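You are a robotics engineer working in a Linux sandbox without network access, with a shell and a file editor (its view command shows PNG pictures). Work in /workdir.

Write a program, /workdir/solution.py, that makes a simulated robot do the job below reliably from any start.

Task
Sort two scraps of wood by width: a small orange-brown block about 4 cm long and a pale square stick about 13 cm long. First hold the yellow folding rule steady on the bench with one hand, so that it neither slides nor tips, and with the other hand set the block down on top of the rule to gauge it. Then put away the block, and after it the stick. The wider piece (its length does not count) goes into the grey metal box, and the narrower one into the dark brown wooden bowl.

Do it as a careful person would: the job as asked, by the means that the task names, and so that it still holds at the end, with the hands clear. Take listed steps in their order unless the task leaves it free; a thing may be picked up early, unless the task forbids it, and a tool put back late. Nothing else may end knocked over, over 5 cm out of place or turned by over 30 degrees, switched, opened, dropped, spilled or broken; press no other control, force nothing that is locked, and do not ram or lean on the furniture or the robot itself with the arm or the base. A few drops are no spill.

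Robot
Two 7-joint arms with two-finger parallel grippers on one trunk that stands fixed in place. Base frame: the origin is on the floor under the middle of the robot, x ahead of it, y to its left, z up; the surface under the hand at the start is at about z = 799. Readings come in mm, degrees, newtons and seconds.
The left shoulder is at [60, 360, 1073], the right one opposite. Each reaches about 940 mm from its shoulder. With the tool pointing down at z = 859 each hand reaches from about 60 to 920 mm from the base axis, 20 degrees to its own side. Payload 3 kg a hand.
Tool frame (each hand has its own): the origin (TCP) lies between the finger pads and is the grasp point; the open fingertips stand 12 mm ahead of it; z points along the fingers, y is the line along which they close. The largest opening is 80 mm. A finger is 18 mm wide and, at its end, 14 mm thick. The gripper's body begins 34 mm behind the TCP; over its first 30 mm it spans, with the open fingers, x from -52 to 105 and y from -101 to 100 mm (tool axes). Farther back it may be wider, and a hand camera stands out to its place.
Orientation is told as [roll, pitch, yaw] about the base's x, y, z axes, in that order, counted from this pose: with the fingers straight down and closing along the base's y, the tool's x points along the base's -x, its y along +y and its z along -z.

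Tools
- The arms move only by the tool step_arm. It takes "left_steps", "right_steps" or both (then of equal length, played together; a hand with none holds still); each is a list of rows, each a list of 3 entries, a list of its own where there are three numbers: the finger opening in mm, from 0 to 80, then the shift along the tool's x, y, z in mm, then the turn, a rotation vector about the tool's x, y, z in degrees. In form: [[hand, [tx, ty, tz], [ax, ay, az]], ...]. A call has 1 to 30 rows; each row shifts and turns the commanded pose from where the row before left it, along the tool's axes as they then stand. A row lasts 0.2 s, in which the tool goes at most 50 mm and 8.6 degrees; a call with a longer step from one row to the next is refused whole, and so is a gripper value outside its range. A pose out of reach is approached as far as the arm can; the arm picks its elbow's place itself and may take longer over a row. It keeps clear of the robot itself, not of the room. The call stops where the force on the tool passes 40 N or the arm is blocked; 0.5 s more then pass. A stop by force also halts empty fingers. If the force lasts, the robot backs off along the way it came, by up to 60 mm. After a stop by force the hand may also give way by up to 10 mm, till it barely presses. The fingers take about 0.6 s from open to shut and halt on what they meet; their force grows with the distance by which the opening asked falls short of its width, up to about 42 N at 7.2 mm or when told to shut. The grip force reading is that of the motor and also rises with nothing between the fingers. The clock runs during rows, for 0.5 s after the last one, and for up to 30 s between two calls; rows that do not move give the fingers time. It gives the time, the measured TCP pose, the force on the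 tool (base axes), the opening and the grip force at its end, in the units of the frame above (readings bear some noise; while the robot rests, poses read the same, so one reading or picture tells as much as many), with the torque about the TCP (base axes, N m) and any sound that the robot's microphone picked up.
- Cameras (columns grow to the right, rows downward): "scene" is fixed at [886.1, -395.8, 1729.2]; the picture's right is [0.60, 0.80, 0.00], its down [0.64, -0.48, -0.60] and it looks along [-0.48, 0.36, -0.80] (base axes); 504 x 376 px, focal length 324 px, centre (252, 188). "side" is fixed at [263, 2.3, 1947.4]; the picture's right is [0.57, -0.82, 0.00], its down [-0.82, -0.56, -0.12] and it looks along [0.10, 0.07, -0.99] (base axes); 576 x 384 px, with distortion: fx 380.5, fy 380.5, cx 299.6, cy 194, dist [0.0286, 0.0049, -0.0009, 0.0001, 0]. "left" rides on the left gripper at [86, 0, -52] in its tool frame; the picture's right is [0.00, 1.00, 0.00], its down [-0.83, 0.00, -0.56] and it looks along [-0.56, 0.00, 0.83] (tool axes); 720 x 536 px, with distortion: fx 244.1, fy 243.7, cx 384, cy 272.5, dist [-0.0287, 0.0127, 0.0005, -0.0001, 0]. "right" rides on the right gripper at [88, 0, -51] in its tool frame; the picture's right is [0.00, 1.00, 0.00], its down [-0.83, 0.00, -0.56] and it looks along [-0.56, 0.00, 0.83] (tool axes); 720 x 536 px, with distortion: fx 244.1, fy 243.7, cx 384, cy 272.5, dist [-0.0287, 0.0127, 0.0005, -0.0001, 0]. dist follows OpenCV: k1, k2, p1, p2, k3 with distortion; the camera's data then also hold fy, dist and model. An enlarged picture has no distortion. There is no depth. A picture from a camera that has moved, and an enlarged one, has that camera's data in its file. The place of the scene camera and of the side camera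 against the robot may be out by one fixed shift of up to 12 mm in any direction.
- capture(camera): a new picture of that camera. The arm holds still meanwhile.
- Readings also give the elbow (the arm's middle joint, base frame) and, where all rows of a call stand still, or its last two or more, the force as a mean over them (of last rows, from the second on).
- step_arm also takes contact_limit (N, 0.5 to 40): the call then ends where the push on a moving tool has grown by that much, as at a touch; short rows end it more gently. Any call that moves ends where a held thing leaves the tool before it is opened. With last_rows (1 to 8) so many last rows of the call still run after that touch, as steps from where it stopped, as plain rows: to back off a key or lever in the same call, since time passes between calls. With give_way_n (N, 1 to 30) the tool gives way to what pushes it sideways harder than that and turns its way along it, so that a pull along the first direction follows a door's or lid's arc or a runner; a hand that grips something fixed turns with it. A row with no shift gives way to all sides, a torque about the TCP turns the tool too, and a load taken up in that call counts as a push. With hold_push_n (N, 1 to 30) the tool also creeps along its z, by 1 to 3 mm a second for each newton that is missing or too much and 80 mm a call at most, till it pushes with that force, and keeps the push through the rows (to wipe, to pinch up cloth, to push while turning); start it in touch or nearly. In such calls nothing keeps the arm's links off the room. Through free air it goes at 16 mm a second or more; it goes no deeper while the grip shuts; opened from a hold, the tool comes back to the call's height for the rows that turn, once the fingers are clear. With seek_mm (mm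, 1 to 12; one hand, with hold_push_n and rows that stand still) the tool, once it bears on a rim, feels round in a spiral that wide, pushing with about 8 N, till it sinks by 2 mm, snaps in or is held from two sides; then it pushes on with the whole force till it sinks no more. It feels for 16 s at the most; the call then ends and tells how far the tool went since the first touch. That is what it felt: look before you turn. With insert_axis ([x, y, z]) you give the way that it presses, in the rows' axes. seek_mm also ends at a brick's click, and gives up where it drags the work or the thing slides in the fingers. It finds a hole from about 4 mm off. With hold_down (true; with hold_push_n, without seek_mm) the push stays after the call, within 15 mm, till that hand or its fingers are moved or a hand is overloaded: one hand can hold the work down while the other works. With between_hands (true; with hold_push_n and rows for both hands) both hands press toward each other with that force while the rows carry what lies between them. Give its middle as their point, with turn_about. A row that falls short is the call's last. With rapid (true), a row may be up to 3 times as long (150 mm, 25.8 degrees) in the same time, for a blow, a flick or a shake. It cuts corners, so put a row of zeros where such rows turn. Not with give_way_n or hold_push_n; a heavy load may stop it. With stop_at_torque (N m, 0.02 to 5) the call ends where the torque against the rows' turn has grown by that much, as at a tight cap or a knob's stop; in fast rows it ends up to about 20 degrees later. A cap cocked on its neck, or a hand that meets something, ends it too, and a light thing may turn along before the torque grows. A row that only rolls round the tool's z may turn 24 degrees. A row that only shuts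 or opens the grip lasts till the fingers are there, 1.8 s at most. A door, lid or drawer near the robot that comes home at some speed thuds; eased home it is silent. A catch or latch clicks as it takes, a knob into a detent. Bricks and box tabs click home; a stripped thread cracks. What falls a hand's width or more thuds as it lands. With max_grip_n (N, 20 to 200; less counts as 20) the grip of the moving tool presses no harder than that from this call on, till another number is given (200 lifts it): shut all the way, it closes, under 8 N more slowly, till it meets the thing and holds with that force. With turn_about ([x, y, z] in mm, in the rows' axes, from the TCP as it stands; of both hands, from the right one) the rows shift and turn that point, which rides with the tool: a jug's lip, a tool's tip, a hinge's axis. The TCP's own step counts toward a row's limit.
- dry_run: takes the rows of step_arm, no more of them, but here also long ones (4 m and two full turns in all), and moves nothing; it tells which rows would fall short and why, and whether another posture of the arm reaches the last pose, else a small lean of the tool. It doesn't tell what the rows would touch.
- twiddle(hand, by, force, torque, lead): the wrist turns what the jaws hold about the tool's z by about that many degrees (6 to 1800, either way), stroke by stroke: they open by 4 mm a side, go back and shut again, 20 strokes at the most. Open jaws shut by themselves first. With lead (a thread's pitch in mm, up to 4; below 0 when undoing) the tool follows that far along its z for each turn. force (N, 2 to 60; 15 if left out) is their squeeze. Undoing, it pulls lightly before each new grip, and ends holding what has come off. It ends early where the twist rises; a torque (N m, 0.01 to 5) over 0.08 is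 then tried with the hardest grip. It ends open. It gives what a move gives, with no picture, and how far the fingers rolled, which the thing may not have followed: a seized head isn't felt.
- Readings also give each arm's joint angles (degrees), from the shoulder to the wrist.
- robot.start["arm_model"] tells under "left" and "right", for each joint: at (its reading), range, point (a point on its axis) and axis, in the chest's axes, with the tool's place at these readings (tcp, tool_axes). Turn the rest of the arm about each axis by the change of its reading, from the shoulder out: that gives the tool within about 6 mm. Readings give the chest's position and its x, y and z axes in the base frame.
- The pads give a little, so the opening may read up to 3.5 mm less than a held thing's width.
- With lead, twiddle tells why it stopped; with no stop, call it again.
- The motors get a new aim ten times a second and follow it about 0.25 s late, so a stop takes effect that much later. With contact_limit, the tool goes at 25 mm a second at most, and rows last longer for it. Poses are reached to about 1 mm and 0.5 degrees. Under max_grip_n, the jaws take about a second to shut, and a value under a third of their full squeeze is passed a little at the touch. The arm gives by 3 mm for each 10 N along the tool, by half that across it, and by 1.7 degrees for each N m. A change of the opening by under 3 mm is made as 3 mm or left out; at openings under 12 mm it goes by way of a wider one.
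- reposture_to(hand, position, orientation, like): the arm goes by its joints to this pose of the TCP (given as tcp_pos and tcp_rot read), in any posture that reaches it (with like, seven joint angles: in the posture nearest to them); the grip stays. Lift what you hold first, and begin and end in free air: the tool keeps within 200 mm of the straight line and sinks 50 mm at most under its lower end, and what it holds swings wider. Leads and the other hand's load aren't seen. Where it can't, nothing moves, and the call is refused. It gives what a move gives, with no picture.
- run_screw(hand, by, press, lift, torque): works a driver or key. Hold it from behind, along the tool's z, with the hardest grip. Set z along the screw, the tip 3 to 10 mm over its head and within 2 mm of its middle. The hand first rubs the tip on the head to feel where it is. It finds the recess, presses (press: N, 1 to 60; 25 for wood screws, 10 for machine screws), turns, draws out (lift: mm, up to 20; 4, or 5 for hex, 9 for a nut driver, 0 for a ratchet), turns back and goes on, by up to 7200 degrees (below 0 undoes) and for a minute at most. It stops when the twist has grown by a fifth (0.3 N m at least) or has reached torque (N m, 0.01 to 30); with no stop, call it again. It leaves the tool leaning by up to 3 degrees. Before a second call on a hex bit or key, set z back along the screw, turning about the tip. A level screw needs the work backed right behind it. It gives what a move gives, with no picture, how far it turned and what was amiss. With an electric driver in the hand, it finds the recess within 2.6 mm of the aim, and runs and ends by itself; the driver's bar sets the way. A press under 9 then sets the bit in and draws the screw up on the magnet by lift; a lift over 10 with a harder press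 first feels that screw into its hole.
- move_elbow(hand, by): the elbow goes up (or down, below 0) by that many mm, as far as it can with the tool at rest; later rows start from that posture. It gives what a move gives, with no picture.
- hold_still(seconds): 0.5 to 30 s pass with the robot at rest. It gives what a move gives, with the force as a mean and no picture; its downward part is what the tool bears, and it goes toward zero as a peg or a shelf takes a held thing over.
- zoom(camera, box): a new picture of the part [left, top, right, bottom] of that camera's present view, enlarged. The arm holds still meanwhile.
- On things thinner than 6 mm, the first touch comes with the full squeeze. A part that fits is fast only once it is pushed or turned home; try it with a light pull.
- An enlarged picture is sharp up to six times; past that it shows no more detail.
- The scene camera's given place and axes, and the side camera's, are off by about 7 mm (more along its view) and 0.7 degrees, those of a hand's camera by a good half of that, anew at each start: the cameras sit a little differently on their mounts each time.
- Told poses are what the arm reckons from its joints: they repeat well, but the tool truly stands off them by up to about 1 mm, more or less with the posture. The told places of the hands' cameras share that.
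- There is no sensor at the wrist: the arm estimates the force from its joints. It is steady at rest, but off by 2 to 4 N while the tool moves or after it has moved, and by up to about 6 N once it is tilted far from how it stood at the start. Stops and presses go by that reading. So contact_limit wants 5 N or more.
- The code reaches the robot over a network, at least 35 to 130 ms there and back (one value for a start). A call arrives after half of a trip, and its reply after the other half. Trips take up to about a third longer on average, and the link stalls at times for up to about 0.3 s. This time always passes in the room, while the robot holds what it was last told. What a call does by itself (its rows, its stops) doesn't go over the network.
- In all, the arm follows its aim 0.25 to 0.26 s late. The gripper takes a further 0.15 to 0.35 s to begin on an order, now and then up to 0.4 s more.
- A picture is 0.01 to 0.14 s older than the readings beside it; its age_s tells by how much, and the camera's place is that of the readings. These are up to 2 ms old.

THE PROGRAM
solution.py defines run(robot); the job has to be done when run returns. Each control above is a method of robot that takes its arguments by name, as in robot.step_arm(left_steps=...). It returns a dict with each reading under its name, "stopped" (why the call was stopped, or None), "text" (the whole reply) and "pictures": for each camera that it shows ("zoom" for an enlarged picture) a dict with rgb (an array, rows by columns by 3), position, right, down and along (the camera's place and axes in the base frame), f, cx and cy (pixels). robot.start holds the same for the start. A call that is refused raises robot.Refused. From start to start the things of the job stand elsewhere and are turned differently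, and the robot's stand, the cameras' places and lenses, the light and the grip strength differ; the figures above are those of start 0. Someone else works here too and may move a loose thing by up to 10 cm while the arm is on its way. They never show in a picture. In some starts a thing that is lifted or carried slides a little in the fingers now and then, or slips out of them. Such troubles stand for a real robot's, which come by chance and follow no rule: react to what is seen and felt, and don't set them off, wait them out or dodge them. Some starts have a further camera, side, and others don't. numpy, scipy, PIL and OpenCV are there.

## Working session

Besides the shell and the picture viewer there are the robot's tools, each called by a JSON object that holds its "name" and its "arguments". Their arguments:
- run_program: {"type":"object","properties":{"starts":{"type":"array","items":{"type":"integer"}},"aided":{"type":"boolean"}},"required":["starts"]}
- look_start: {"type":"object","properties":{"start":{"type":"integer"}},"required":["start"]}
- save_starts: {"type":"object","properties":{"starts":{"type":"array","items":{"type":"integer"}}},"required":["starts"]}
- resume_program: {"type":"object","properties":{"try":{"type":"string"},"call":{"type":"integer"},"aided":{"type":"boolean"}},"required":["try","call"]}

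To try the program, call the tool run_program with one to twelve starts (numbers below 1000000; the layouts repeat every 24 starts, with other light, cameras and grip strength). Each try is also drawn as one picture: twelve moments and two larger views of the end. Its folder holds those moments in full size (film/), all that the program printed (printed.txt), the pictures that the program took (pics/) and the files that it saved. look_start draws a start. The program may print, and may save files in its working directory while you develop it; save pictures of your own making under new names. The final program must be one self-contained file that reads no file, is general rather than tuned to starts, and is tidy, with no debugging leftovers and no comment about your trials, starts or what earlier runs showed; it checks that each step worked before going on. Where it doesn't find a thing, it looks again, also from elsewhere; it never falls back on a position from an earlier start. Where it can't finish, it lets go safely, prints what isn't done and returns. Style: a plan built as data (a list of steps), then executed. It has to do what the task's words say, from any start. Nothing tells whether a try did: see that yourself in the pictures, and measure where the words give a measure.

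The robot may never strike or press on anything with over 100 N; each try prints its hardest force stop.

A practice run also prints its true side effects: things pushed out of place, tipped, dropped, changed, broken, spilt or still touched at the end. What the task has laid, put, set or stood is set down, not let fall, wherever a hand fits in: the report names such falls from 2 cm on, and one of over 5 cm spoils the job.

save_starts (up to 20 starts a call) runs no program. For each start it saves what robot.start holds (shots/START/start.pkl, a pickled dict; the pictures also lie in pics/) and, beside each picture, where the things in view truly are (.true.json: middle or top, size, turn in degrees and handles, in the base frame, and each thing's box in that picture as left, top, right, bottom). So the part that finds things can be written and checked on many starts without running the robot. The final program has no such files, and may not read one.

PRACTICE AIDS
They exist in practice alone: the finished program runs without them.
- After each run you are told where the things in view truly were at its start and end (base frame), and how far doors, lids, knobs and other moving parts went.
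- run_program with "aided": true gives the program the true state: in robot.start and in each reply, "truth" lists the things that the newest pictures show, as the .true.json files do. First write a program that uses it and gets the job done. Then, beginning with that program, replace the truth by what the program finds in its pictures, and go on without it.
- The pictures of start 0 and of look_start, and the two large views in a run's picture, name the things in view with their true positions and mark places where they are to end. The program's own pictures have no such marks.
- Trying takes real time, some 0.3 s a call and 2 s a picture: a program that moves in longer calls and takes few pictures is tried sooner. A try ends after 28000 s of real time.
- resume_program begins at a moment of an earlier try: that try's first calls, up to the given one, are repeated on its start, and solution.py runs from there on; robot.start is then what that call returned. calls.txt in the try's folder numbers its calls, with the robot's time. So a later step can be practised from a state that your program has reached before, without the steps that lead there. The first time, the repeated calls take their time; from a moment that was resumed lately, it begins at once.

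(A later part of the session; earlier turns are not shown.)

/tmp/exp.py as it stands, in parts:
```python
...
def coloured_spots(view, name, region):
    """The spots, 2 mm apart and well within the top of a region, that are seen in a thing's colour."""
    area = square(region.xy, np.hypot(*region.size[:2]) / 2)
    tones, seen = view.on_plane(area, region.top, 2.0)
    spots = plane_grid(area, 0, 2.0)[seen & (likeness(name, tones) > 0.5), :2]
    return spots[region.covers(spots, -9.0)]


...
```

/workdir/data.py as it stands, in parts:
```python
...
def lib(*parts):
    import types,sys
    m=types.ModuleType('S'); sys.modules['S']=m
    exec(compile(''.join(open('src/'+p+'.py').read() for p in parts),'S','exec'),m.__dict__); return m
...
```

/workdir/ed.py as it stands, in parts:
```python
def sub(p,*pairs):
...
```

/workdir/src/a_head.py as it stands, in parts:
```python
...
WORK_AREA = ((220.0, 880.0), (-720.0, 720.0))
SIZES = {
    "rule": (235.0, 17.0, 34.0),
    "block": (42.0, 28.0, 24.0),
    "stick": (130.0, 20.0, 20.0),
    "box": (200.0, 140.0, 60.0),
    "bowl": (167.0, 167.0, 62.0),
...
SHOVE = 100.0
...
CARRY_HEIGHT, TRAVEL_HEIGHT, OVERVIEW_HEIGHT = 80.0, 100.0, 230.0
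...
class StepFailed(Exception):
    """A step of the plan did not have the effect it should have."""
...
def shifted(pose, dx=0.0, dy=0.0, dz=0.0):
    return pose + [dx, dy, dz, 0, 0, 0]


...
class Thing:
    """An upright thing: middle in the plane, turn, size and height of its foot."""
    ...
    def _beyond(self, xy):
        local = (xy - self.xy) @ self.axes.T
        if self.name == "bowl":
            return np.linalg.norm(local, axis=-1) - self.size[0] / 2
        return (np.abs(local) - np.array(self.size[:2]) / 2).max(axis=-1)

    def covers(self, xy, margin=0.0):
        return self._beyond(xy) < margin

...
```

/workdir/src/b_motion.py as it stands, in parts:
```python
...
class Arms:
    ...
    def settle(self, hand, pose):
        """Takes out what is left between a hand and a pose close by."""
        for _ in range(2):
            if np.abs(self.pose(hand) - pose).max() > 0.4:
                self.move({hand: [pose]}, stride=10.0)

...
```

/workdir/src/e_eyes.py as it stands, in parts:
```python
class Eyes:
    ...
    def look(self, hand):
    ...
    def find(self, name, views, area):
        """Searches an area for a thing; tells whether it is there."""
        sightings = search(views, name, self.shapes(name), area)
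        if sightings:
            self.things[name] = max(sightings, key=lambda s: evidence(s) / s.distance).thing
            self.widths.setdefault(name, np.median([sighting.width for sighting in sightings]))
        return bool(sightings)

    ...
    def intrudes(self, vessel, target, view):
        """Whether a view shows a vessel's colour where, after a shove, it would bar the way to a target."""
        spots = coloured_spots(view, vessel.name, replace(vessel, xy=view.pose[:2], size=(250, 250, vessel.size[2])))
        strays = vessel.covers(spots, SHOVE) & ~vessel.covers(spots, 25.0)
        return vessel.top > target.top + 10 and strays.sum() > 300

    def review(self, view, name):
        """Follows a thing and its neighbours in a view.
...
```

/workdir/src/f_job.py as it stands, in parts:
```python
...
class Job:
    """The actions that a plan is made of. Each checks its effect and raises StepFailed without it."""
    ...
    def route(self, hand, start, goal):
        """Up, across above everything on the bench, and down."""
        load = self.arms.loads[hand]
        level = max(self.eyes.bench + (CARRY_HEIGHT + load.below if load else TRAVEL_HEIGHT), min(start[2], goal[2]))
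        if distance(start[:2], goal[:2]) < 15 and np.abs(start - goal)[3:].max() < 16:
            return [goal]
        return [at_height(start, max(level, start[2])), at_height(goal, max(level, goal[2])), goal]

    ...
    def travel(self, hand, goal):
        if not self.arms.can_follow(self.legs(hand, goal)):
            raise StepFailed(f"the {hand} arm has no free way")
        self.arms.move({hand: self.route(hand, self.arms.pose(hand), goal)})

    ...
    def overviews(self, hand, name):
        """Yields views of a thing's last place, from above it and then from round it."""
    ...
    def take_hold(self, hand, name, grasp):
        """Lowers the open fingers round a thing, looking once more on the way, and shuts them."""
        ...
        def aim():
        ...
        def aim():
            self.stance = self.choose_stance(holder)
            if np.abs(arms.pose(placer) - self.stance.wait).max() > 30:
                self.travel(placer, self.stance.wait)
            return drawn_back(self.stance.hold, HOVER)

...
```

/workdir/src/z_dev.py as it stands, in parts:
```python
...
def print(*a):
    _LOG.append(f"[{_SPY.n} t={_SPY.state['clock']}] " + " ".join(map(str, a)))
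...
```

```bash
cd /workdir && cat ed.py mk.sh && cat src/z_dev.py src/y_shove.py src/y_drop.py && cat sm.py && ls
```

```text
def sub(p,*pairs):
    p='/workdir/src/'+p+'.py'; s=open(p).read()
    for a,b in zip(pairs[::2],pairs[1::2]):
        if isinstance(a,tuple):
            i=s.index(a[0]); j=s.index(a[1],i+1) if a[1] else len(s); s=s[:i]+b+s[j:]
        else:
            assert s.count(a)==1,(s.count(a),a); s=s.replace(a,b)
    open(p,'w').write(s)
#!/bin/sh
cd /workdir/src
cat a_head.py b_motion.py c_view.py d_find.py e_eyes.py f_job.py $1 > ../solution.py


# ---- development harness ----
import pickle as _pickle, traceback as _tb, time as _time
_run = run
_LOG = []
def print(*a):
    _LOG.append(f"[{_SPY.n} t={_SPY.state['clock']}] " + " ".join(map(str, a)))
_NAMES = {"folding rule": "rule", "wood offcut": "block", "ash pen blank": "stick", "offcut tray": "box", "walnut bowl": "bowl"}
class _Spy:
    def __init__(self, robot):
        global _SPY
        _SPY = self
        self._r = robot; self.start = robot.start; self.Refused = robot.Refused
        self.n = 0; self.log = []; self.state = {k: v for k, v in robot.start.items() if k.startswith(("left_", "right_", "clock"))}
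        self.truth = {}; self._note(robot.start, "start", {})
    def _note(self, r, name, kw):
        self.state.update({k: v for k, v in r.items() if k.startswith(("left_", "right_", "clock"))})
        for t in r.get("truth") or []:
            if "centre" not in t: continue
            n = _NAMES.get(t["name"], t["name"]); old = self.truth.get(n)
            if old and np.linalg.norm(np.subtract(old["centre"], t["centre"])) > 1.8:
                d = {h: np.linalg.norm(np.subtract(self.state[h + "_tcp_pos"], t["centre"])) for h in HANDS}
                if n not in ("block", "stick") or min(d.values()) > (38 if n == "block" else 55):
                    print(f"   MOVED {n} {old['centre']} {old.get('yaw')} -> {t['centre']} {t.get('yaw')} tilt {t.get('tilt')}", self.state["left_tcp_pos"], self.state["right_tcp_pos"])
            self.truth[n] = t
        if r.get("stopped"): print("   stop", r["stopped"].replace("the force on the tool changed by as much as was asked; the commanded pose now lies on the row's line, as far along as the tool got", "touch"))
        for line in r["text"].split("\n"):
            if name != "start" and not line.startswith(("left_", "right_", "clock", "chest", "taken", "every row")) and "joints allow" not in line and "of its own" not in line and line != r.get("stopped"):
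                print("   text", line[:230])
        self.log.append(dict(n=self.n, call=name, kw={k: v for k, v in kw.items() if "steps" not in k}, state=dict(self.state), truth=dict(self.truth), stopped=r.get("stopped")))
    def __getattr__(self, name):
        def call(**kw):
            self.n += 1
            r = getattr(self._r, name)(**kw)
            self._note(r, name, kw)
            return {k: v for k, v in r.items() if k != "truth"}
        return call
def _err(t):
    T = _SPY.truth.get(t.name)
    if not T: return f"{t.xy.round(1)} yaw {t.yaw:.1f}"
    return f"err {(t.axes @ (t.xy - T['centre'][:2])).round(1)} yaw {0 if t.name == 'bowl' else wrapped(t.yaw - T['yaw'], 180):.1f} top {t.top - T['foot_top_z'][1]:.1f}"
def _wrap(owner, name, note):
    f = getattr(owner, name) if owner else globals()[name]
    def g(*a, **k):
        r = f(*a, **k)
        try: note(r, *a, **k)
        except Exception as e: print("note Error", name, e)
        return r
    setattr(owner, name, g) if owner else globals().__setitem__(name, g)
def _seen(tag):
    def note(r, eyes, name, view, *a, **k):
        s = sight(view[-1] if isinstance(view, list) else view, eyes.things[name]) if name in eyes.things else None
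        print(f"  {tag} {name} {r}", s and f"{_err(eyes.things[name])} q {s.quality:.2f} seen {s.seen:.2f}")
    return note
for _n in ("find", "confirm", "follow"): _wrap(Eyes, _n, _seen(_n))
_wrap(None, "search", lambda r, views, name, *a: len(views) > 1 and print(f"  search {name} n {len(r)} ev {sum(map(evidence, r)):.2f}"))
_wrap(Eyes, "lies_in", lambda r, eyes, p, v, view: print("  lies_in", p, r, len(coloured_spots(view, p, eyes.things[v]))))
_wrap(None, "calibrate", lambda r, *a: print("  cal", r[0].round(1), round(r[1], 1), r[2], _SPY.truth.get("rule", {}).get("foot_top_z")))
_wrap(None, "grasps", lambda r, *a: print("  grasps", len(r), r and (round(float(r[0].cost), 1), r[0].pose.round(1).tolist(), round(float(a[1].top + 12 - r[0].pose[2]), 1))))
_wrap(None, "stances", lambda r, *a: print("  stances", len(r), r and (round(float(r[0].cost), 1), r[0].hold.round().tolist(), r[0].place.round().tolist())))
_wrap(Arms, "lower", lambda r, arms, hand, pose, **k: print("  lower", r, (arms.pose(hand) - pose).round(1)))
_wrap(Arms, "hold_down", lambda r, arms, hand, *a: print("  hold_down", arms.pose(hand).round(1), arms.readings[hand + "_contact_force"], _SPY.truth.get("rule", {}).get("centre")))
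_wrap(Job, "take_hold", lambda r, job, hand, name, g, *a: print("  took", name, (job.arms.pose(hand) - g.pose).round(1), job.arms.width(hand)))
for _n in ("survey", "pick_up", "hold_rule", "set_on_rule", "put_in", "recover", "give_up"):
    _wrap(Job, _n, lambda r, job, *a, _n=_n: print("OK", _n, *a, {k: (t["centre"], t["yaw"], t["tilt"]) for k, t in _SPY.truth.items() if k in a or (k == "rule" and "rule" in _n)}))
def run(robot):
    spy = _Spy(robot); _LOG.clear(); t0 = _time.process_time()
    try:
        _run(spy)
    except Exception:
        print("CRASH", _tb.format_exc())
    finally:
        print("cpu", round(_time.process_time() - t0))
        _pickle.dump(spy.log, open("log.pkl", "wb"))
        open("dev.txt", "w").write("\n".join(_LOG) + "\n")

# ---- development: spoil the belief on purpose, as if a thing had been moved ----
import os as _os
_rng = np.random.default_rng(int.from_bytes(_os.urandom(4), "little"))
_left = set(SIZES); _blind = [0]
_review0 = Eyes.review
def _review1(self, view, name):
    if _blind[0]:
        _blind[0] -= 1
        return []
    r = _review0(self, view, name)
    if name in _left and not r:
        _left.discard(name); t = self.things[name]
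        for _ in range(50):
            d = _rng.uniform(40, 100) * heading(_rng.uniform(0, 360)); u = replace(t, xy=t.xy + d)
            pts = u.xy + (lattice(*[np.linspace(-.5, .5, 15)] * 2) * u.size[:2]) @ u.axes
            if not any(o.covers(pts, 10).any() for o in self.things.values() if o.name != name) and 260 < pts[:, 0].min() and pts[:, 0].max() < max(700, t.xy[0] + 30):
                self.things[name] = u; _blind[0] = int(_rng.random() < 0.5)
                print("   SHOVE Error-free", name, d.round(), "late" if _blind[0] else "")
                break
    return r
Eyes.review = _review1

# ---- development: drop the piece on purpose to exercise recovery ----
import os as _os
_rng = np.random.default_rng(int.from_bytes(_os.urandom(4), "little"))
_DROP = {"left": 0, "budget": {"first": 1, "second": 1, "stick": 1}, "n": None}
_play0 = Arms._play
def _play1(self, paths, **o):
    for hand in paths:
        load = self.loads[hand]
        if load and len(paths[hand]) > 4:
            key = "stick" if load.name == "stick" else "second" if any("OK set_on_rule" in l for l in _LOG) else "first"
            if _DROP["budget"][key] and _rng.random() < 0.4:
                _DROP["budget"][key] -= 1
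                k = _rng.integers(2, len(paths[hand]))
                s = _play0(self, {h: p[:k] for h, p in paths.items()}, **o)
                w = self.width(hand); z = [[0, 0, 0], [0, 0, 0]]
                print("   DROP Error-free", key, self.pose(hand).round())
                self.readings = self.robot.step_arm(**{hand + "_steps": [[w + 8, *z]] * 3 + [[0, *z]] * 3})
                self.check_load(hand)
                if s: return s
                return _play0(self, {h: p[k - 1:] for h, p in paths.items()}, **o)
    return _play0(self, paths, **o)
Arms._play = _play1
import sys,glob,re,pickle,numpy as np
from scipy.spatial.transform import Rotation as Rot
for d in sorted(sum((glob.glob(a) for a in sys.argv[1:]),[]),key=lambda d:(d[:8],int(d.split('start')[1]))):
    L=open(d+'/dev.txt').read().split('\n'); T='\n'.join(L)
    cal=re.findall(r'cal \[.*?\] ([\d.]+) (\d+) \[?(\w+)',T); ev=re.findall(r'search \w+ n \d+ ev ([\d.]+)',T)
    print(d[5:],'bench',*[f"{c[0]}({c[1]})" for c in cal],cal[0][2] if cal else '','ev',*ev,L[-2].split(']')[0][1:],'DONE' if 'Done:' in T else '!!!!NOT DONE','dryfail',T.count('would fall short'))
    last=None
    for l in L:
        if ' grasps ' in l or ' stances ' in l: last=l
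        if ' took ' in l and float(re.search(r'\(([\d.]+),',last).group(1))>12: print('     ',last[:150])
        m=re.search(r'(confirm|find|follow) (\w+) True err \[\s*(\S+)\s+(\S+?)\s*\] yaw (\S+)',l)
        bad=m and m.group(1)!='confirm' and (np.hypot(float(m.group(3)),float(m.group(4)))>(7 if m.group(2) in('box','bowl','rule') else 3.5) or abs(float(m.group(5)))>4)
        if bad or (' text ' in l and 'would fall short' not in l) or any(k in l for k in('MOVED','Could not','CRASH','Not done','Error','lower False')) or (' stop ' in l and 'touch' not in l): print('     ',l.replace('.0,',',').replace('.0]',']')[:190])
    last={}; sl=[]
    for e in pickle.load(open(d+'/log.pkl','rb')):
        st=e['state']
        for h in('left','right'):
            for n in('block','stick'):
                if n not in e['truth'] or e['call']=='dry_run': continue
                t=e['truth'][n]; o=(Rot.from_euler('xyz',st[h+'_tcp_rot'],degrees=True).as_matrix()@np.diag([-1.,1,-1])).T@(np.array(t['centre'])-st[h+'_tcp_pos'])
                if st[h+'_finger_force']>10 and 10<st[h+'_width']<50 and np.linalg.norm(o)<60:
                    if (h,n) in last and np.linalg.norm(o-last[h,n])>2: sl.append(f"{n}@{e['n']}/{st['clock']}s {(o-last[h,n]).round(0)} tilt{t['tilt']}")
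                    last[h,n]=o
                else: last.pop((h,n),None)
    if sl: print('      slides',*sl)
cal
data.py
det.pkl
ed.py
inhand.py
mk.sh
mont.py
mounts.pkl
mrun.py
pics
rl.py
runs
sh.py
shots
sm.py
solution.py
src
src_old
src_v1
st.py
start0
t1.py
t10.py
t11.py
t12.py
t13.py
t14.py
t2.py
t3.py
t4.py
t5.py
t6.py
t7.py
t8.py
t9.py
tr.py
v
```

```bash
cd /workdir && cat data.py && ls runs | tail -30 && python sm.py 'runs/024*' | grep -v stances | head -80
```

```text
import pickle,glob,json,os,cv2,numpy as np
def load(d):
    L={e['n']:e for e in pickle.load(open(d+'/log.pkl','rb'))}
    caps=[e for e in L.values() if e['call'] in('capture','zoom')]
    out=[]
    fs=sorted(glob.glob(d+'/pics/*.png'))
    k=0
    for f in fs:
        b=os.path.basename(f)[:-4]; n=int(b.split('_')[0]); cam=b.split('_')[1]
        if n==0: e=L[0]
        else: e=caps[k]; k+=1; cam=e['kw']['camera']
        p=json.load(open(f[:-4]+'.json'))
        p={a:(np.array(v,float) if isinstance(v,list) else v) for a,v in p.items()}
        p['rgb']=cv2.imread(f)[...,::-1].copy()
        r=dict(name=b,cam=cam,pic=p,truth=e['truth'],state=e['state'],n=e['n'],call=e['call'])
        if cam in('left','right'):
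            r['pose']=np.array(list(e['state'][cam+'_tcp_pos'])+list(e['state'][cam+'_tcp_rot'])); r['width']=e['state'][cam+'_width']
        out.append(r)
    return out
def lib(*parts):
    import types,sys
    m=types.ModuleType('S'); sys.modules['S']=m
    exec(compile(''.join(open('src/'+p+'.py').read() for p in parts),'S','exec'),m.__dict__); return m
def views(S,d,cams=('left','right','scene','side')):
    D=load(d); f=d+'/cal.pkl'
    D=[r for r in D if 'pose' in r]; tone={}
    for r in D:
        r['view']=S.View(r['pic'],r['pose'],r['width'],tone.get(r['cam'])); tone.setdefault(r['cam'],r['view'].bench_tone)
    if not os.path.exists('cal'): os.mkdir('cal')
    f='cal/'+os.path.basename(d)+'.pkl'
    if os.path.exists(f): cal=pickle.load(open(f,'rb'))
    else:
        cal={h:S.calibrate([r["view"] for r in D if r["cam"]==h][(d>"runs/005"):][:3]) for h in('left','right')}; pickle.dump(cal,open(f,'wb'))
    for r in D:
        if 'pose' in r: r['view'].remount(cal[r['cam']][0])
    return [r for r in D if r['cam'] in cams],(cal['left'][1]+cal['right'][1])/2
009_start27
010_start14
011_start0
011_start7
012_start7
013_start7
014_start7
015_start28
016_start29
016_start30
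016_start31
016_start32
016_start33
016_start34
021_start2433
022_start2400
022_start240003
022_start240013
022_start240016
022_start2402
022_start2406
022_start2428
022_start2443
022_start481
022_start491
023_start36
024_start37
024_start38
024_start39
024_start42
024_start37 bench 801.0(223) 801.0(628) 800 ev 0.80 1.51 1.10 1.48 1.15 252 t=276.4 DONE dryfail 0
      [13 t=21.6]    SHOVE Error-free block [-91. -19.] late
      [23 t=30.7] Could not pick up the block: the block is no longer under the hand.
      [37 t=46.8]   follow stick True err [ 1.6 -3.3] yaw 0.0 top 1.0 q 1.30 seen 0.90
      [37 t=46.8]   grasps 29 (20.1, [611.8, 96.0, 825.3, 0.0, 0.0, -88.1], 11.7)
      [56 t=73]    SHOVE Error-free rule [-54.  40.] late
      [68 t=84] Could not hold the rule steady: the rule is no longer under the hand.
      [136 t=173.7]    SHOVE Error-free box [-17.  59.] late
      [144 t=177.8] Could not put the block into the box: the box is no longer under the hand.
      [178 t=209.8]    SHOVE Error-free stick [-42. -75.] late
      [186 t=216.9] Could not pick up the stick: the stick is no longer under the hand.
      [215 t=247.3]    SHOVE Error-free bowl [ 71. -14.] late
      [221 t=249.4] Could not put the stick into the bowl: the bowl is no longer under the hand.
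024_start38 bench 794.2(507) 793.6(518) 794 ev 0.76 2.15 0.98 1.15 1.16 247 t=316.9 DONE dryfail 6
      [13 t=23.1]    SHOVE Error-free block [-14.  96.] late
      [23 t=34] Could not pick up the block: the block is no longer under the hand.
      [60 t=76] Could not hold the rule steady: could not find the box.
      [65 t=87.7]    text right hand out of reach, approached as far as the arm can: row 2 (row 2: the arm would meet the other arm; short by 13.0 mm and 0.0 degrees)
      [74 t=108.9]    SHOVE Error-free rule [44. 38.] late
      [86 t=123.4] Could not hold the rule steady: the rule is no longer under the hand.
      [154 t=234.8]    SHOVE Error-free box [-33.  42.] late
      [162 t=239] Could not put the block into the box: the box is no longer under the hand.
      [196 t=270.7]    SHOVE Error-free stick [ 20. -40.] 
      [220 t=293.8]    SHOVE Error-free bowl [12. 70.] 
024_start39 bench 802.2(441) 801.9(545) 802 ev 1.14 1.42 0.81 1.42 1.11 270 t=332.4 DONE dryfail 9
      [13 t=22.9]    SHOVE Error-free block [-13.  40.] late
      [22 t=32.8] Could not pick up the block: the block is no longer under the hand.
      [56 t=78.6]    SHOVE Error-free rule [-0. 63.] late
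      [70 t=93.8] Could not hold the rule steady: the rule is no longer under the hand.
      [91 t=128.8] Could not hold the rule steady: could not find the box.
      [151 t=220.4]    SHOVE Error-free box [-88.  46.] late
      [159 t=225.2] Could not put the block into the box: the box is no longer under the hand.
      [192 t=256]    SHOVE Error-free stick [ 36. -31.] late
      [201 t=267] Could not pick up the stick: the stick is no longer under the hand.
      [215 t=284.5]   grasps 6 (23.2, [636.4, -348.9, 819.1, 0.0, 0.0, -96.4], 15.0)
      [230 t=303.1]    SHOVE Error-free bowl [-76. -24.] late
      [238 t=307.1] Could not put the stick into the bowl: the bowl is no longer under the hand.
      slides block@94/137.3s [0. 0. 4.] tilt1 block@142/206.6s [1. 0. 2.] tilt1 block@169/233.8s [ 0. -0.  6.] tilt2 stick@250/315.0s [1. 0. 3.] tilt4
024_start42 bench 798.4(306) 798.3(762) 798 ev 1.12 1.10 1.06 0.87 0.65 191 t=229.1 DONE dryfail 1
      [13 t=22.1]    SHOVE Error-free block [-85.  26.] 
      [21 t=29.6]   grasps 31 (13.9, [569.4, 295.2, 817.4, 0.0, 0.0, 52.0], 17.0)
      [36 t=51.6]    SHOVE Error-free rule [ 42. -41.] 
      [96 t=133.5]    SHOVE Error-free box [42.  7.] 
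      [127 t=164.2]    SHOVE Error-free stick [-55. -49.] late
      [137 t=174.5] Could not pick up the stick: the stick is no longer under the hand.
      [168 t=208.8]    SHOVE Error-free bowl [-37. -18.] 
      slides block@107/141.8s [-0. -0.  3.] tilt0 stick@167/208.8s [ 0. -0.  2.] tilt1
```

```bash
cd /workdir && cp -r src src_v2 && python - <<'E'
from ed import sub
sub('e_eyes',
('    def intrudes(', '    def review('),
'''    def intrudes(self, vessel, target, view):
        """Whether a view shows a vessel's colour where, after a shove, it would bar the way to a target."""
        spots = coloured_spots(view, vessel.name, replace(vessel, xy=view.pose[:2], size=(250, 250, vessel.size[2])))
        behind = spots + (spots - view.position[:2]) * vessel.size[2] / max(view.position[2] - vessel.top, 10.0)
        its_own = vessel.covers(np.linspace(spots, behind, 12), 25.0).any(axis=0)
        return vessel.top > target.top + 10 and (vessel.covers(spots, SHOVE) & ~its_own).sum() > 300

''')
sub('f_job',
('    def locate(', '    def take_hold('),
'''    def look_for(self, hand, name):
        """Looks from one place after another until a thing is found; tells whether it is."""
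        views = []
        for view in self.overviews(hand, name):
            views.append(view)
            if name not in self.eyes.review(view, name) or self.eyes.find(name, views, WORK_AREA):
                return True
        return False

    def locate(self, hand, name):
        if not self.look_for(hand, name):
            raise StepFailed(f"could not find the {name}")

    def close_in(self, hand, name, aim):
        """Goes to the pose that aim gives, until a look at the thing from there bears it out."""
        pose, sought = aim(), set()
        for _ in range(6):
            self.travel(hand, pose)
            for doubtful in self.eyes.review(self.eyes.look(hand), name):
                if doubtful == name:
                    self.locate(hand, name)
                elif doubtful not in sought:
                    self.look_for(hand, doubtful)
                    sought.add(doubtful)
            pose = aim()
            if len(self.route(hand, self.arms.pose(hand), pose)) == 1:
                self.arms.settle(hand, pose)
                return pose
        raise StepFailed(f"the {name} does not stay in one place")

''',
'''        if arms.pose(hand)[2] < self.eyes.bench + TRAVEL_HEIGHT:''',
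'''        if arms.pose(hand)[2] < self.eyes.bench + CARRY_HEIGHT:''')
E
cat > t15.py <<'E'
import glob,sys,numpy as np
from dataclasses import replace
from data import *
S=lib('a_head','b_motion','c_view','d_find','e_eyes')
for d in sorted(glob.glob('runs/024*')+glob.glob('runs/010*')):
    V,bench=views(S,d)
    for r in V:
        v=r['view']
        if v.pose[2]>bench+130: continue
        out=[]
        for n in('box','bowl'):
            t=r['truth'].get(n)
            if not t: continue
            ves=S.Thing(n,np.array(t['centre'][:2],float),t['yaw'] or 0,S.SIZES[n],bench)
            if not ves.covers(v.pose[:2],150): continue
            def cnt(ves):
                spots=S.coloured_spots(v,n,replace(ves,xy=v.pose[:2],size=(250,250,ves.size[2])))
                behind=spots+(spots-v.position[:2])*ves.size[2]/max(v.position[2]-ves.top,10.)
                own=ves.covers(np.linspace(spots,behind,12),25.).any(axis=0)
                return int((ves.covers(spots,100)&~ves.covers(spots,25.)).sum()),int((ves.covers(spots,100)&~own).sum())
            away=(ves.xy-v.pose[:2]); away/=np.linalg.norm(away)+1e-6
            out.append((n,round(float(ves._beyond(v.pose[:2]))),cnt(ves),cnt(replace(ves,xy=ves.xy+70*away))))
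        if out and out[0][1]>0: print(d[5:],r['name'],round(v.position[2]-bench),out)
E
python t15.py
```

```text
010_start14 062_left 134 [('box', 79, (1050, 1050), (1346, 756))]
010_start14 073_left 176 [('box', 79, (247, 247), (954, 413))]
010_start14 079_left 181 [('box', 79, (0, 0), (606, 30))]
010_start14 086_left 139 [('box', 79, (4, 4), (645, 47))]
024_start37 020_left 140 [('box', 114, (2, 0), (343, 60))]
024_start37 027_left 102 [('box', 113, (188, 3), (471, 0))]
024_start37 043_left 146 [('box', 67, (1, 1), (659, 608))]
024_start37 050_left 103 [('box', 65, (40, 40), (386, 366))]
024_start37 067_right 157 [('bowl', 85, (0, 0), (559, 554))]
024_start37 073_right 122 [('bowl', 121, (0, 0), (0, 0))]
024_start37 081_right 90 [('bowl', 130, (0, 0), (0, 0))]
024_start37 096_right 123 [('bowl', 122, (0, 0), (0, 0))]
024_start37 102_right 157 [('bowl', 84, (0, 0), (594, 587))]
024_start37 108_right 116 [('bowl', 85, (0, 0), (391, 391))]
024_start37 209_right 143 [('bowl', 118, (4, 4), (33, 33))]
024_start37 213_right 103 [('bowl', 118, (15, 15), (3, 3))]
024_start38 020_left 136 [('box', 149, (91, 13), (0, 0))]
024_start38 095_right 93 [('box', 137, (728, 0), (324, 0))]
024_start38 102_right 56 [('box', 117, (535, 105), (93, 2))]
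024_start38 117_right 90 [('box', 138, (886, 0), (348, 0))]
024_start38 142_left 127 [('box', 80, (972, 972), (1281, 773))]
024_start38 152_left 169 [('box', 79, (220, 220), (933, 358))]
024_start38 158_left 170 [('box', 79, (0, 0), (644, 41))]
024_start38 162_left 131 [('box', 79, (12, 12), (768, 60))]
024_start39 066_right 123 [('box', 142, (0, 0), (0, 0))]
024_start39 074_right 97 [('box', 140, (1010, 340), (372, 30))]
024_start39 082_right 61 [('box', 119, (1536, 476), (314, 140))]
024_start39 102_right 97 [('box', 141, (968, 332), (333, 27))]
024_start39 125_right 122 [('box', 141, (0, 0), (0, 0))]
024_start39 131_right 89 [('box', 139, (415, 89), (0, 0))]
024_start39 139_left 131 [('box', 92, (68, 68), (576, 160))]
024_start39 148_left 181 [('box', 94, (137, 137), (769, 263))]
024_start39 152_left 174 [('box', 93, (150, 150), (780, 240))]
024_start39 156_left 134 [('box', 93, (66, 66), (586, 155))]
024_start39 181_left 150 [('box', 25, (464, 464), (1225, 53))]
024_start39 185_left 151 [('box', 24, (465, 465), (1231, 51))]
024_start39 197_left 149 [('box', 25, (454, 454), (1252, 57))]
024_start39 225_right 143 [('bowl', 109, (0, 0), (146, 95))]
024_start39 230_right 101 [('bowl', 108, (6, 0), (2, 2))]
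024_start39 245_right 142 [('bowl', 90, (65, 11), (317, 75))]
024_start39 250_right 101 [('bowl', 89, (95, 2), (172, 0))]
024_start39 265_right 152 [('bowl', 36, (3, 0), (796, 57))]
024_start39 270_right 152 [('bowl', 37, (9, 3), (827, 62))]
024_start39 279_right 151 [('bowl', 37, (10, 2), (820, 61))]
024_start42 020_left 149 [('box', 62, (5, 5), (844, 221))]
024_start42 024_left 148 [('box', 81, (0, 0), (358, 0))]
024_start42 029_left 109 [('box', 81, (57, 0), (578, 0))]
```

```bash
cd /workdir && python - <<'E'
from ed import sub
sub('e_eyes',
('    def intrudes(', '    def review('),
'''    def intrudes(self, vessel, target, view):
        """Whether a view from well above a vessel shows its colour where, after a shove, it would bar the way to a target."""
        if not target.top + 10 < vessel.top < view.position[2] - 50:
            return False
        spots = coloured_spots(view, vessel.name, replace(vessel, xy=view.pose[:2], size=(250, 250, vessel.size[2])))
        return (vessel.covers(spots, SHOVE) & ~vessel.covers(spots, 25.0)).sum() > 300

''')
E
cat > src/y_quit.py <<'E'

# ---- development: make a step impossible, to exercise giving up ----
import os as _os
_rng = np.random.default_rng(int.from_bytes(_os.urandom(4), "little"))
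_WHICH = [None]
_put0, _set0 = Job.put_in, Job.set_on_rule
def _which(self):
    if _WHICH[0] is None:
        _WHICH[0] = ["block", "stick", "rule"][int(round(self.eyes.bench)) % 3]
    return _WHICH[0]
def _put1(self, hand, name, vessel):
    if name == _which(self):
        raise StepFailed("Error-free forced")
    return _put0(self, hand, name, vessel)
def _set1(self, hand, name):
    if _which(self) == "rule":
        self.travel(hand, shifted(self.stance.place, dz=28))
        raise StepFailed("Error-free forced")
    return _set0(self, hand, name)
Job.put_in, Job.set_on_rule = _put1, _set1
_exec0 = execute
def execute(plan, job, patience):
    return _exec0(plan, job, min(patience, 1))
E
./mk.sh "z_dev.py y_quit.py" && python -c "import solution"
```

```text
(no output)
```

{"name": "run_program", "arguments": {"starts": [38], "aided": true}}

```text
start 38: the program ran to its end; ended at 184 s after 121 calls; force stops 0; side effects: none; picture: runs/025_start38/film.png
truly, at the start (base frame, mm): folding rule middle [376.0, 246.0, 811.0], turned -167.0 degrees; wood offcut middle [547.0, 89.0, 806.0], turned -132.0 degrees; offcut tray middle [526.0, 437.0, 824.0], turned -97.0 degrees; ash pen blank middle [607.0, -185.0, 804.0], turned -3.0 degrees; walnut bowl middle [403.0, -313.0, 825.0], turned 126.0 degrees; oil bottle cap middle [910.0, -264.0, 948.0], turned -88.0 degrees; felt buffer middle [804.0, -212.0, 818.0], turned -88.0 degrees; tailstock lock lever middle [919.0, 5.0, 1023.0], turned to -0.0 degrees (shut 0.0, open 80.0); meter power button middle [691.0, -360.0, 817.0], slid to -0.0 (shut 0.0, open 2.0); moisture meter middle [732.0, -359.0, 805.0], turned 2.0 degrees; finishing oil bottle middle [910.0, -264.0, 873.0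], turned -88.0 degrees; tailstock handwheel middle [1014.0, -59.0, 1174.0], turned to 0.0 degrees (shut 0.0, open 9000.0); skew scraper middle [722.0, 296.0, 812.0], turned 90.0 degrees; oil cup middle [873.0, -350.0, 817.0], turned -88.0 degrees; banjo lock lever middle [863.0, 471.0, 933.0], turned to -0.0 degrees (shut 0.0, open 70.0); pencil middle [822.0, 29.0, 798.0], turned 88.0 degrees
truly, at the end (base frame, mm): folding rule middle [377.0, 250.0, 811.0], turned -166.0 degrees; wood offcut middle [547.0, 88.0, 806.0], turned -132.0 degrees; offcut tray middle [526.0, 437.0, 824.0], turned -97.0 degrees; ash pen blank middle [607.0, -185.0, 804.0], turned -3.0 degrees; walnut bowl middle [403.0, -313.0, 825.0], turned 126.0 degrees; paint brush middle [595.0, -618.0, 801.0], turned -86.0 degrees; meter power button middle [691.0, -360.0, 817.0], slid to -0.0 (shut 0.0, open 2.0); moisture meter middle [732.0, -359.0, 805.0], turned 2.0 degrees; wax tin lid middle [671.0, -656.0, 826.0], turned -88.0 degrees; skew scraper middle [722.0, 296.0, 812.0], turned 90.0 degrees; oak bowl middle [757.0, -493.0, 823.0], turned -88.0 degrees; wax tin middle [671.0, -656.0, 811.0], turned -88.0 degrees
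truly, parts that move: tailstock lock lever turns from 0 (shut) to 80 (open) degrees: -0 at the start, -0 to -0 on the way, -0 at the end; meter power button slides from 0 (shut) to 2 (open) mm: -0 at the start, -0 to -0 on the way, -0 at the end; tailstock handwheel turns from 0 (shut) to 9000 (open) degrees: 0 at the start, 0 to 0 on the way, 0 at the end; banjo lock lever turns from 0 (shut) to 70 (open) degrees: -0 at the start, -0 to -0 on the way, -0 at the end
```

```bash
cd /workdir && python sm.py 'runs/025*' | grep -v stances; grep -E "OK|Could|Not done|hold_down|took" runs/025_start38/dev.txt | cut -c1-200; cat rl.py
```

```text
025_start38 bench 794.0(487) 793.9(507) 794 ev 0.75 2.09 0.94 1.19 1.16 121 t=183.9 !!!!NOT DONE dryfail 16
      [61 t=80.4] Could not set the block down on the rule: Error-free forced.
      [80 t=115.6]   follow box True err [-3.2 -8.2] yaw -1.6 top -0.1 q 1.27 seen 0.56
      [99 t=135] Could not set the block down on the rule: Error-free forced.
      [121 t=183.9] Not done: pick up the block; hold the rule steady; set the block down on the rule; take the block up again; let go of the rule; put the block into the box; bring that hand clea
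[28 t=42.9]   took block [ 1.   0.2 -0.  -0.1  0.3 -0. ] 28.1
[29 t=44.5] OK pick_up left block {'block': ([546.0, 88.0, 826.0], -132.0, 1)}
[58 t=76.4]   took rule [-0.8 -0.4  0.1  0.2  0.  -0. ] 17.0
[59 t=78.0]   hold_down [ 2.837e+02  2.246e+02  8.180e+02  2.000e-01 -1.500e+01  1.320e+01] [-0.1, -0.5, 6.4] [376.0, 247.0, 811.0]
[59 t=78.0] OK hold_rule right {'rule': ([376.0, 247.0, 811.0], -167.0, 0)}
[61 t=80.4] Could not set the block down on the rule: Error-free forced.
[69 t=100.2] OK recover {}
[69 t=100.2] OK pick_up left block {'block': ([422.0, 430.0, 886.0], 20.0, 1)}
[96 t=131.2]   took rule [ 0.1 -0.3  0.5  0.   0.   0.3] 17.0
[97 t=132.8]   hold_down [283.6 226.1 818.4   0.  -15.   13.7] [-0.3, -1.9, 7.7] [376.0, 249.0, 811.0]
[97 t=132.8] OK hold_rule right {'rule': ([376.0, 249.0, 811.0], -166.0, 0)}
[99 t=135.0] Could not set the block down on the rule: Error-free forced.
[107 t=154.6] OK recover {}
[121 t=183.9] OK give_up {}
[121 t=183.9] Not done: pick up the block; hold the rule steady; set the block down on the rule; take the block up again; let go of the rule; put the block into the box; bring that hand clear; pick up
import pickle,sys,numpy as np
for d in sys.argv[1:]:
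    last=None; print(d)
    for e in pickle.load(open(d+'/log.pkl','rb')):
        t=e['truth'].get('rule'); st=e['state']
        if t and (t['centre'],t['yaw'],t['tilt'])!=last:
            last=(t['centre'],t['yaw'],t['tilt']); print('  ',e['n'],e['kw'],last,st['right_tcp_pos'],st['right_tcp_rot'],st['right_width'],st['left_width'])
```

View /workdir/runs/025_start38/film.png

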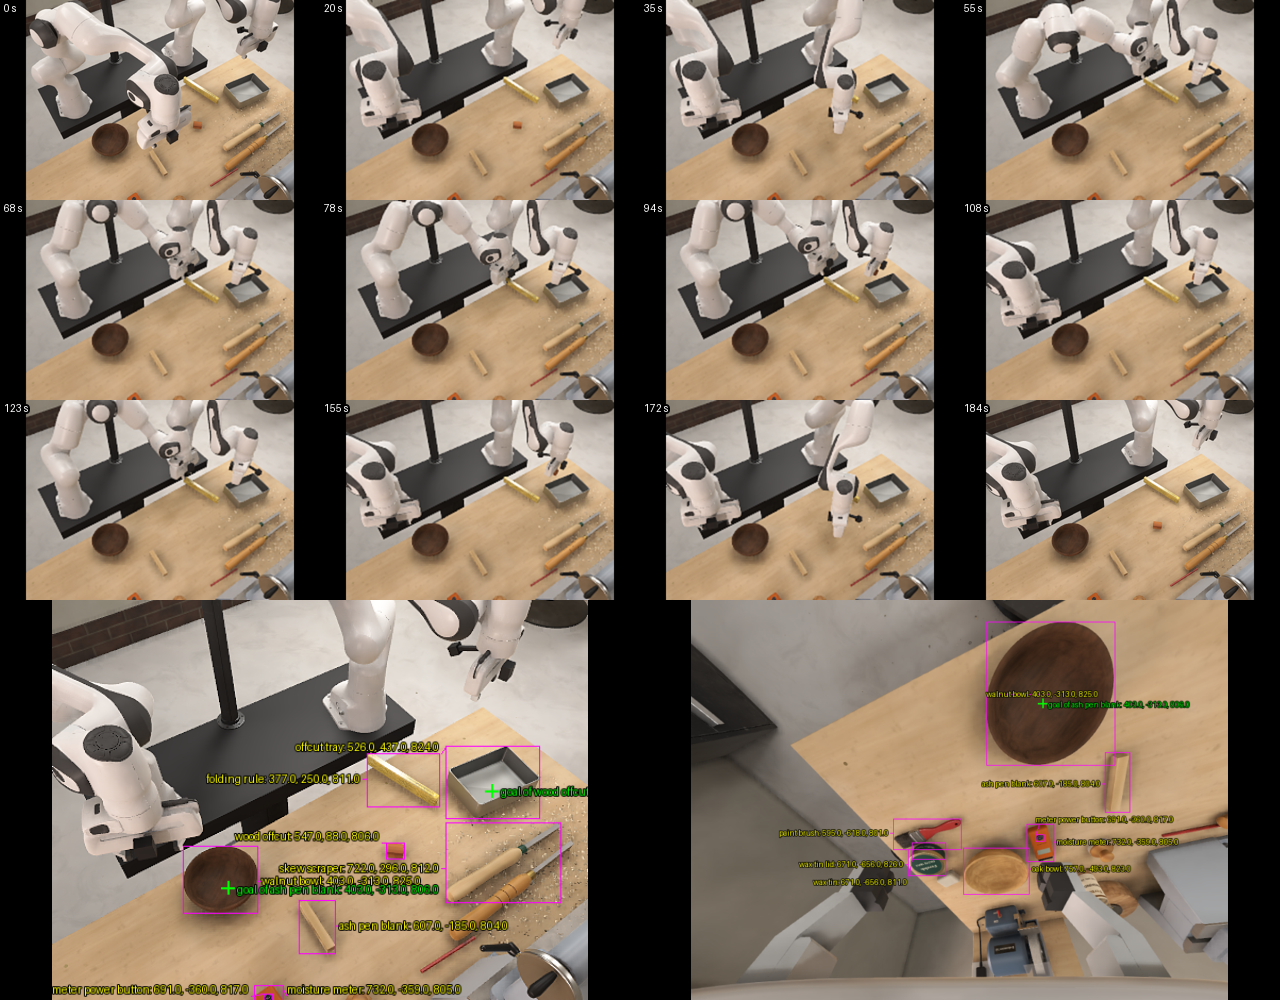

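```bash
cd /workdir && python rl.py runs/025_start38 | cut -c1-220; ./mk.sh z_dev.py && python -c "import solution"
```

```text
runs/025_start38
   0 {} ([376.0, 246.0, 811.0], -167.0, 0) [667.7, -197.2, 1111.5] [0.0, 0.0, 0.0] 79.9 79.9
   58 {} ([376.0, 247.0, 811.0], -167.0, 0) [283.7, 224.2, 818.0] [0.2, -15.0, 13.2] 17.0 28.1
   64 {} ([376.0, 248.0, 811.0], -167.0, 0) [283.8, 225.4, 817.8] [0.3, -15.0, 13.2] 17.0 28.1
   96 {} ([376.0, 249.0, 811.0], -166.0, 0) [283.5, 225.5, 818.4] [0.0, -15.0, 13.7] 17.0 28.1
   100 {'seconds': 1.0} ([377.0, 249.0, 811.0], -166.0, 0) [283.9, 226.1, 818.4] [0.0, -15.0, 13.7] 17.0 28.1
   102 {} ([376.0, 250.0, 811.0], -166.0, 0) [283.9, 226.3, 818.2] [0.1, -15.0, 13.7] 17.0 28.1
   103 {} ([377.0, 250.0, 811.0], -166.0, 0) [284.1, 226.3, 818.2] [0.1, -15.0, 13.7] 17.0 28.1
```

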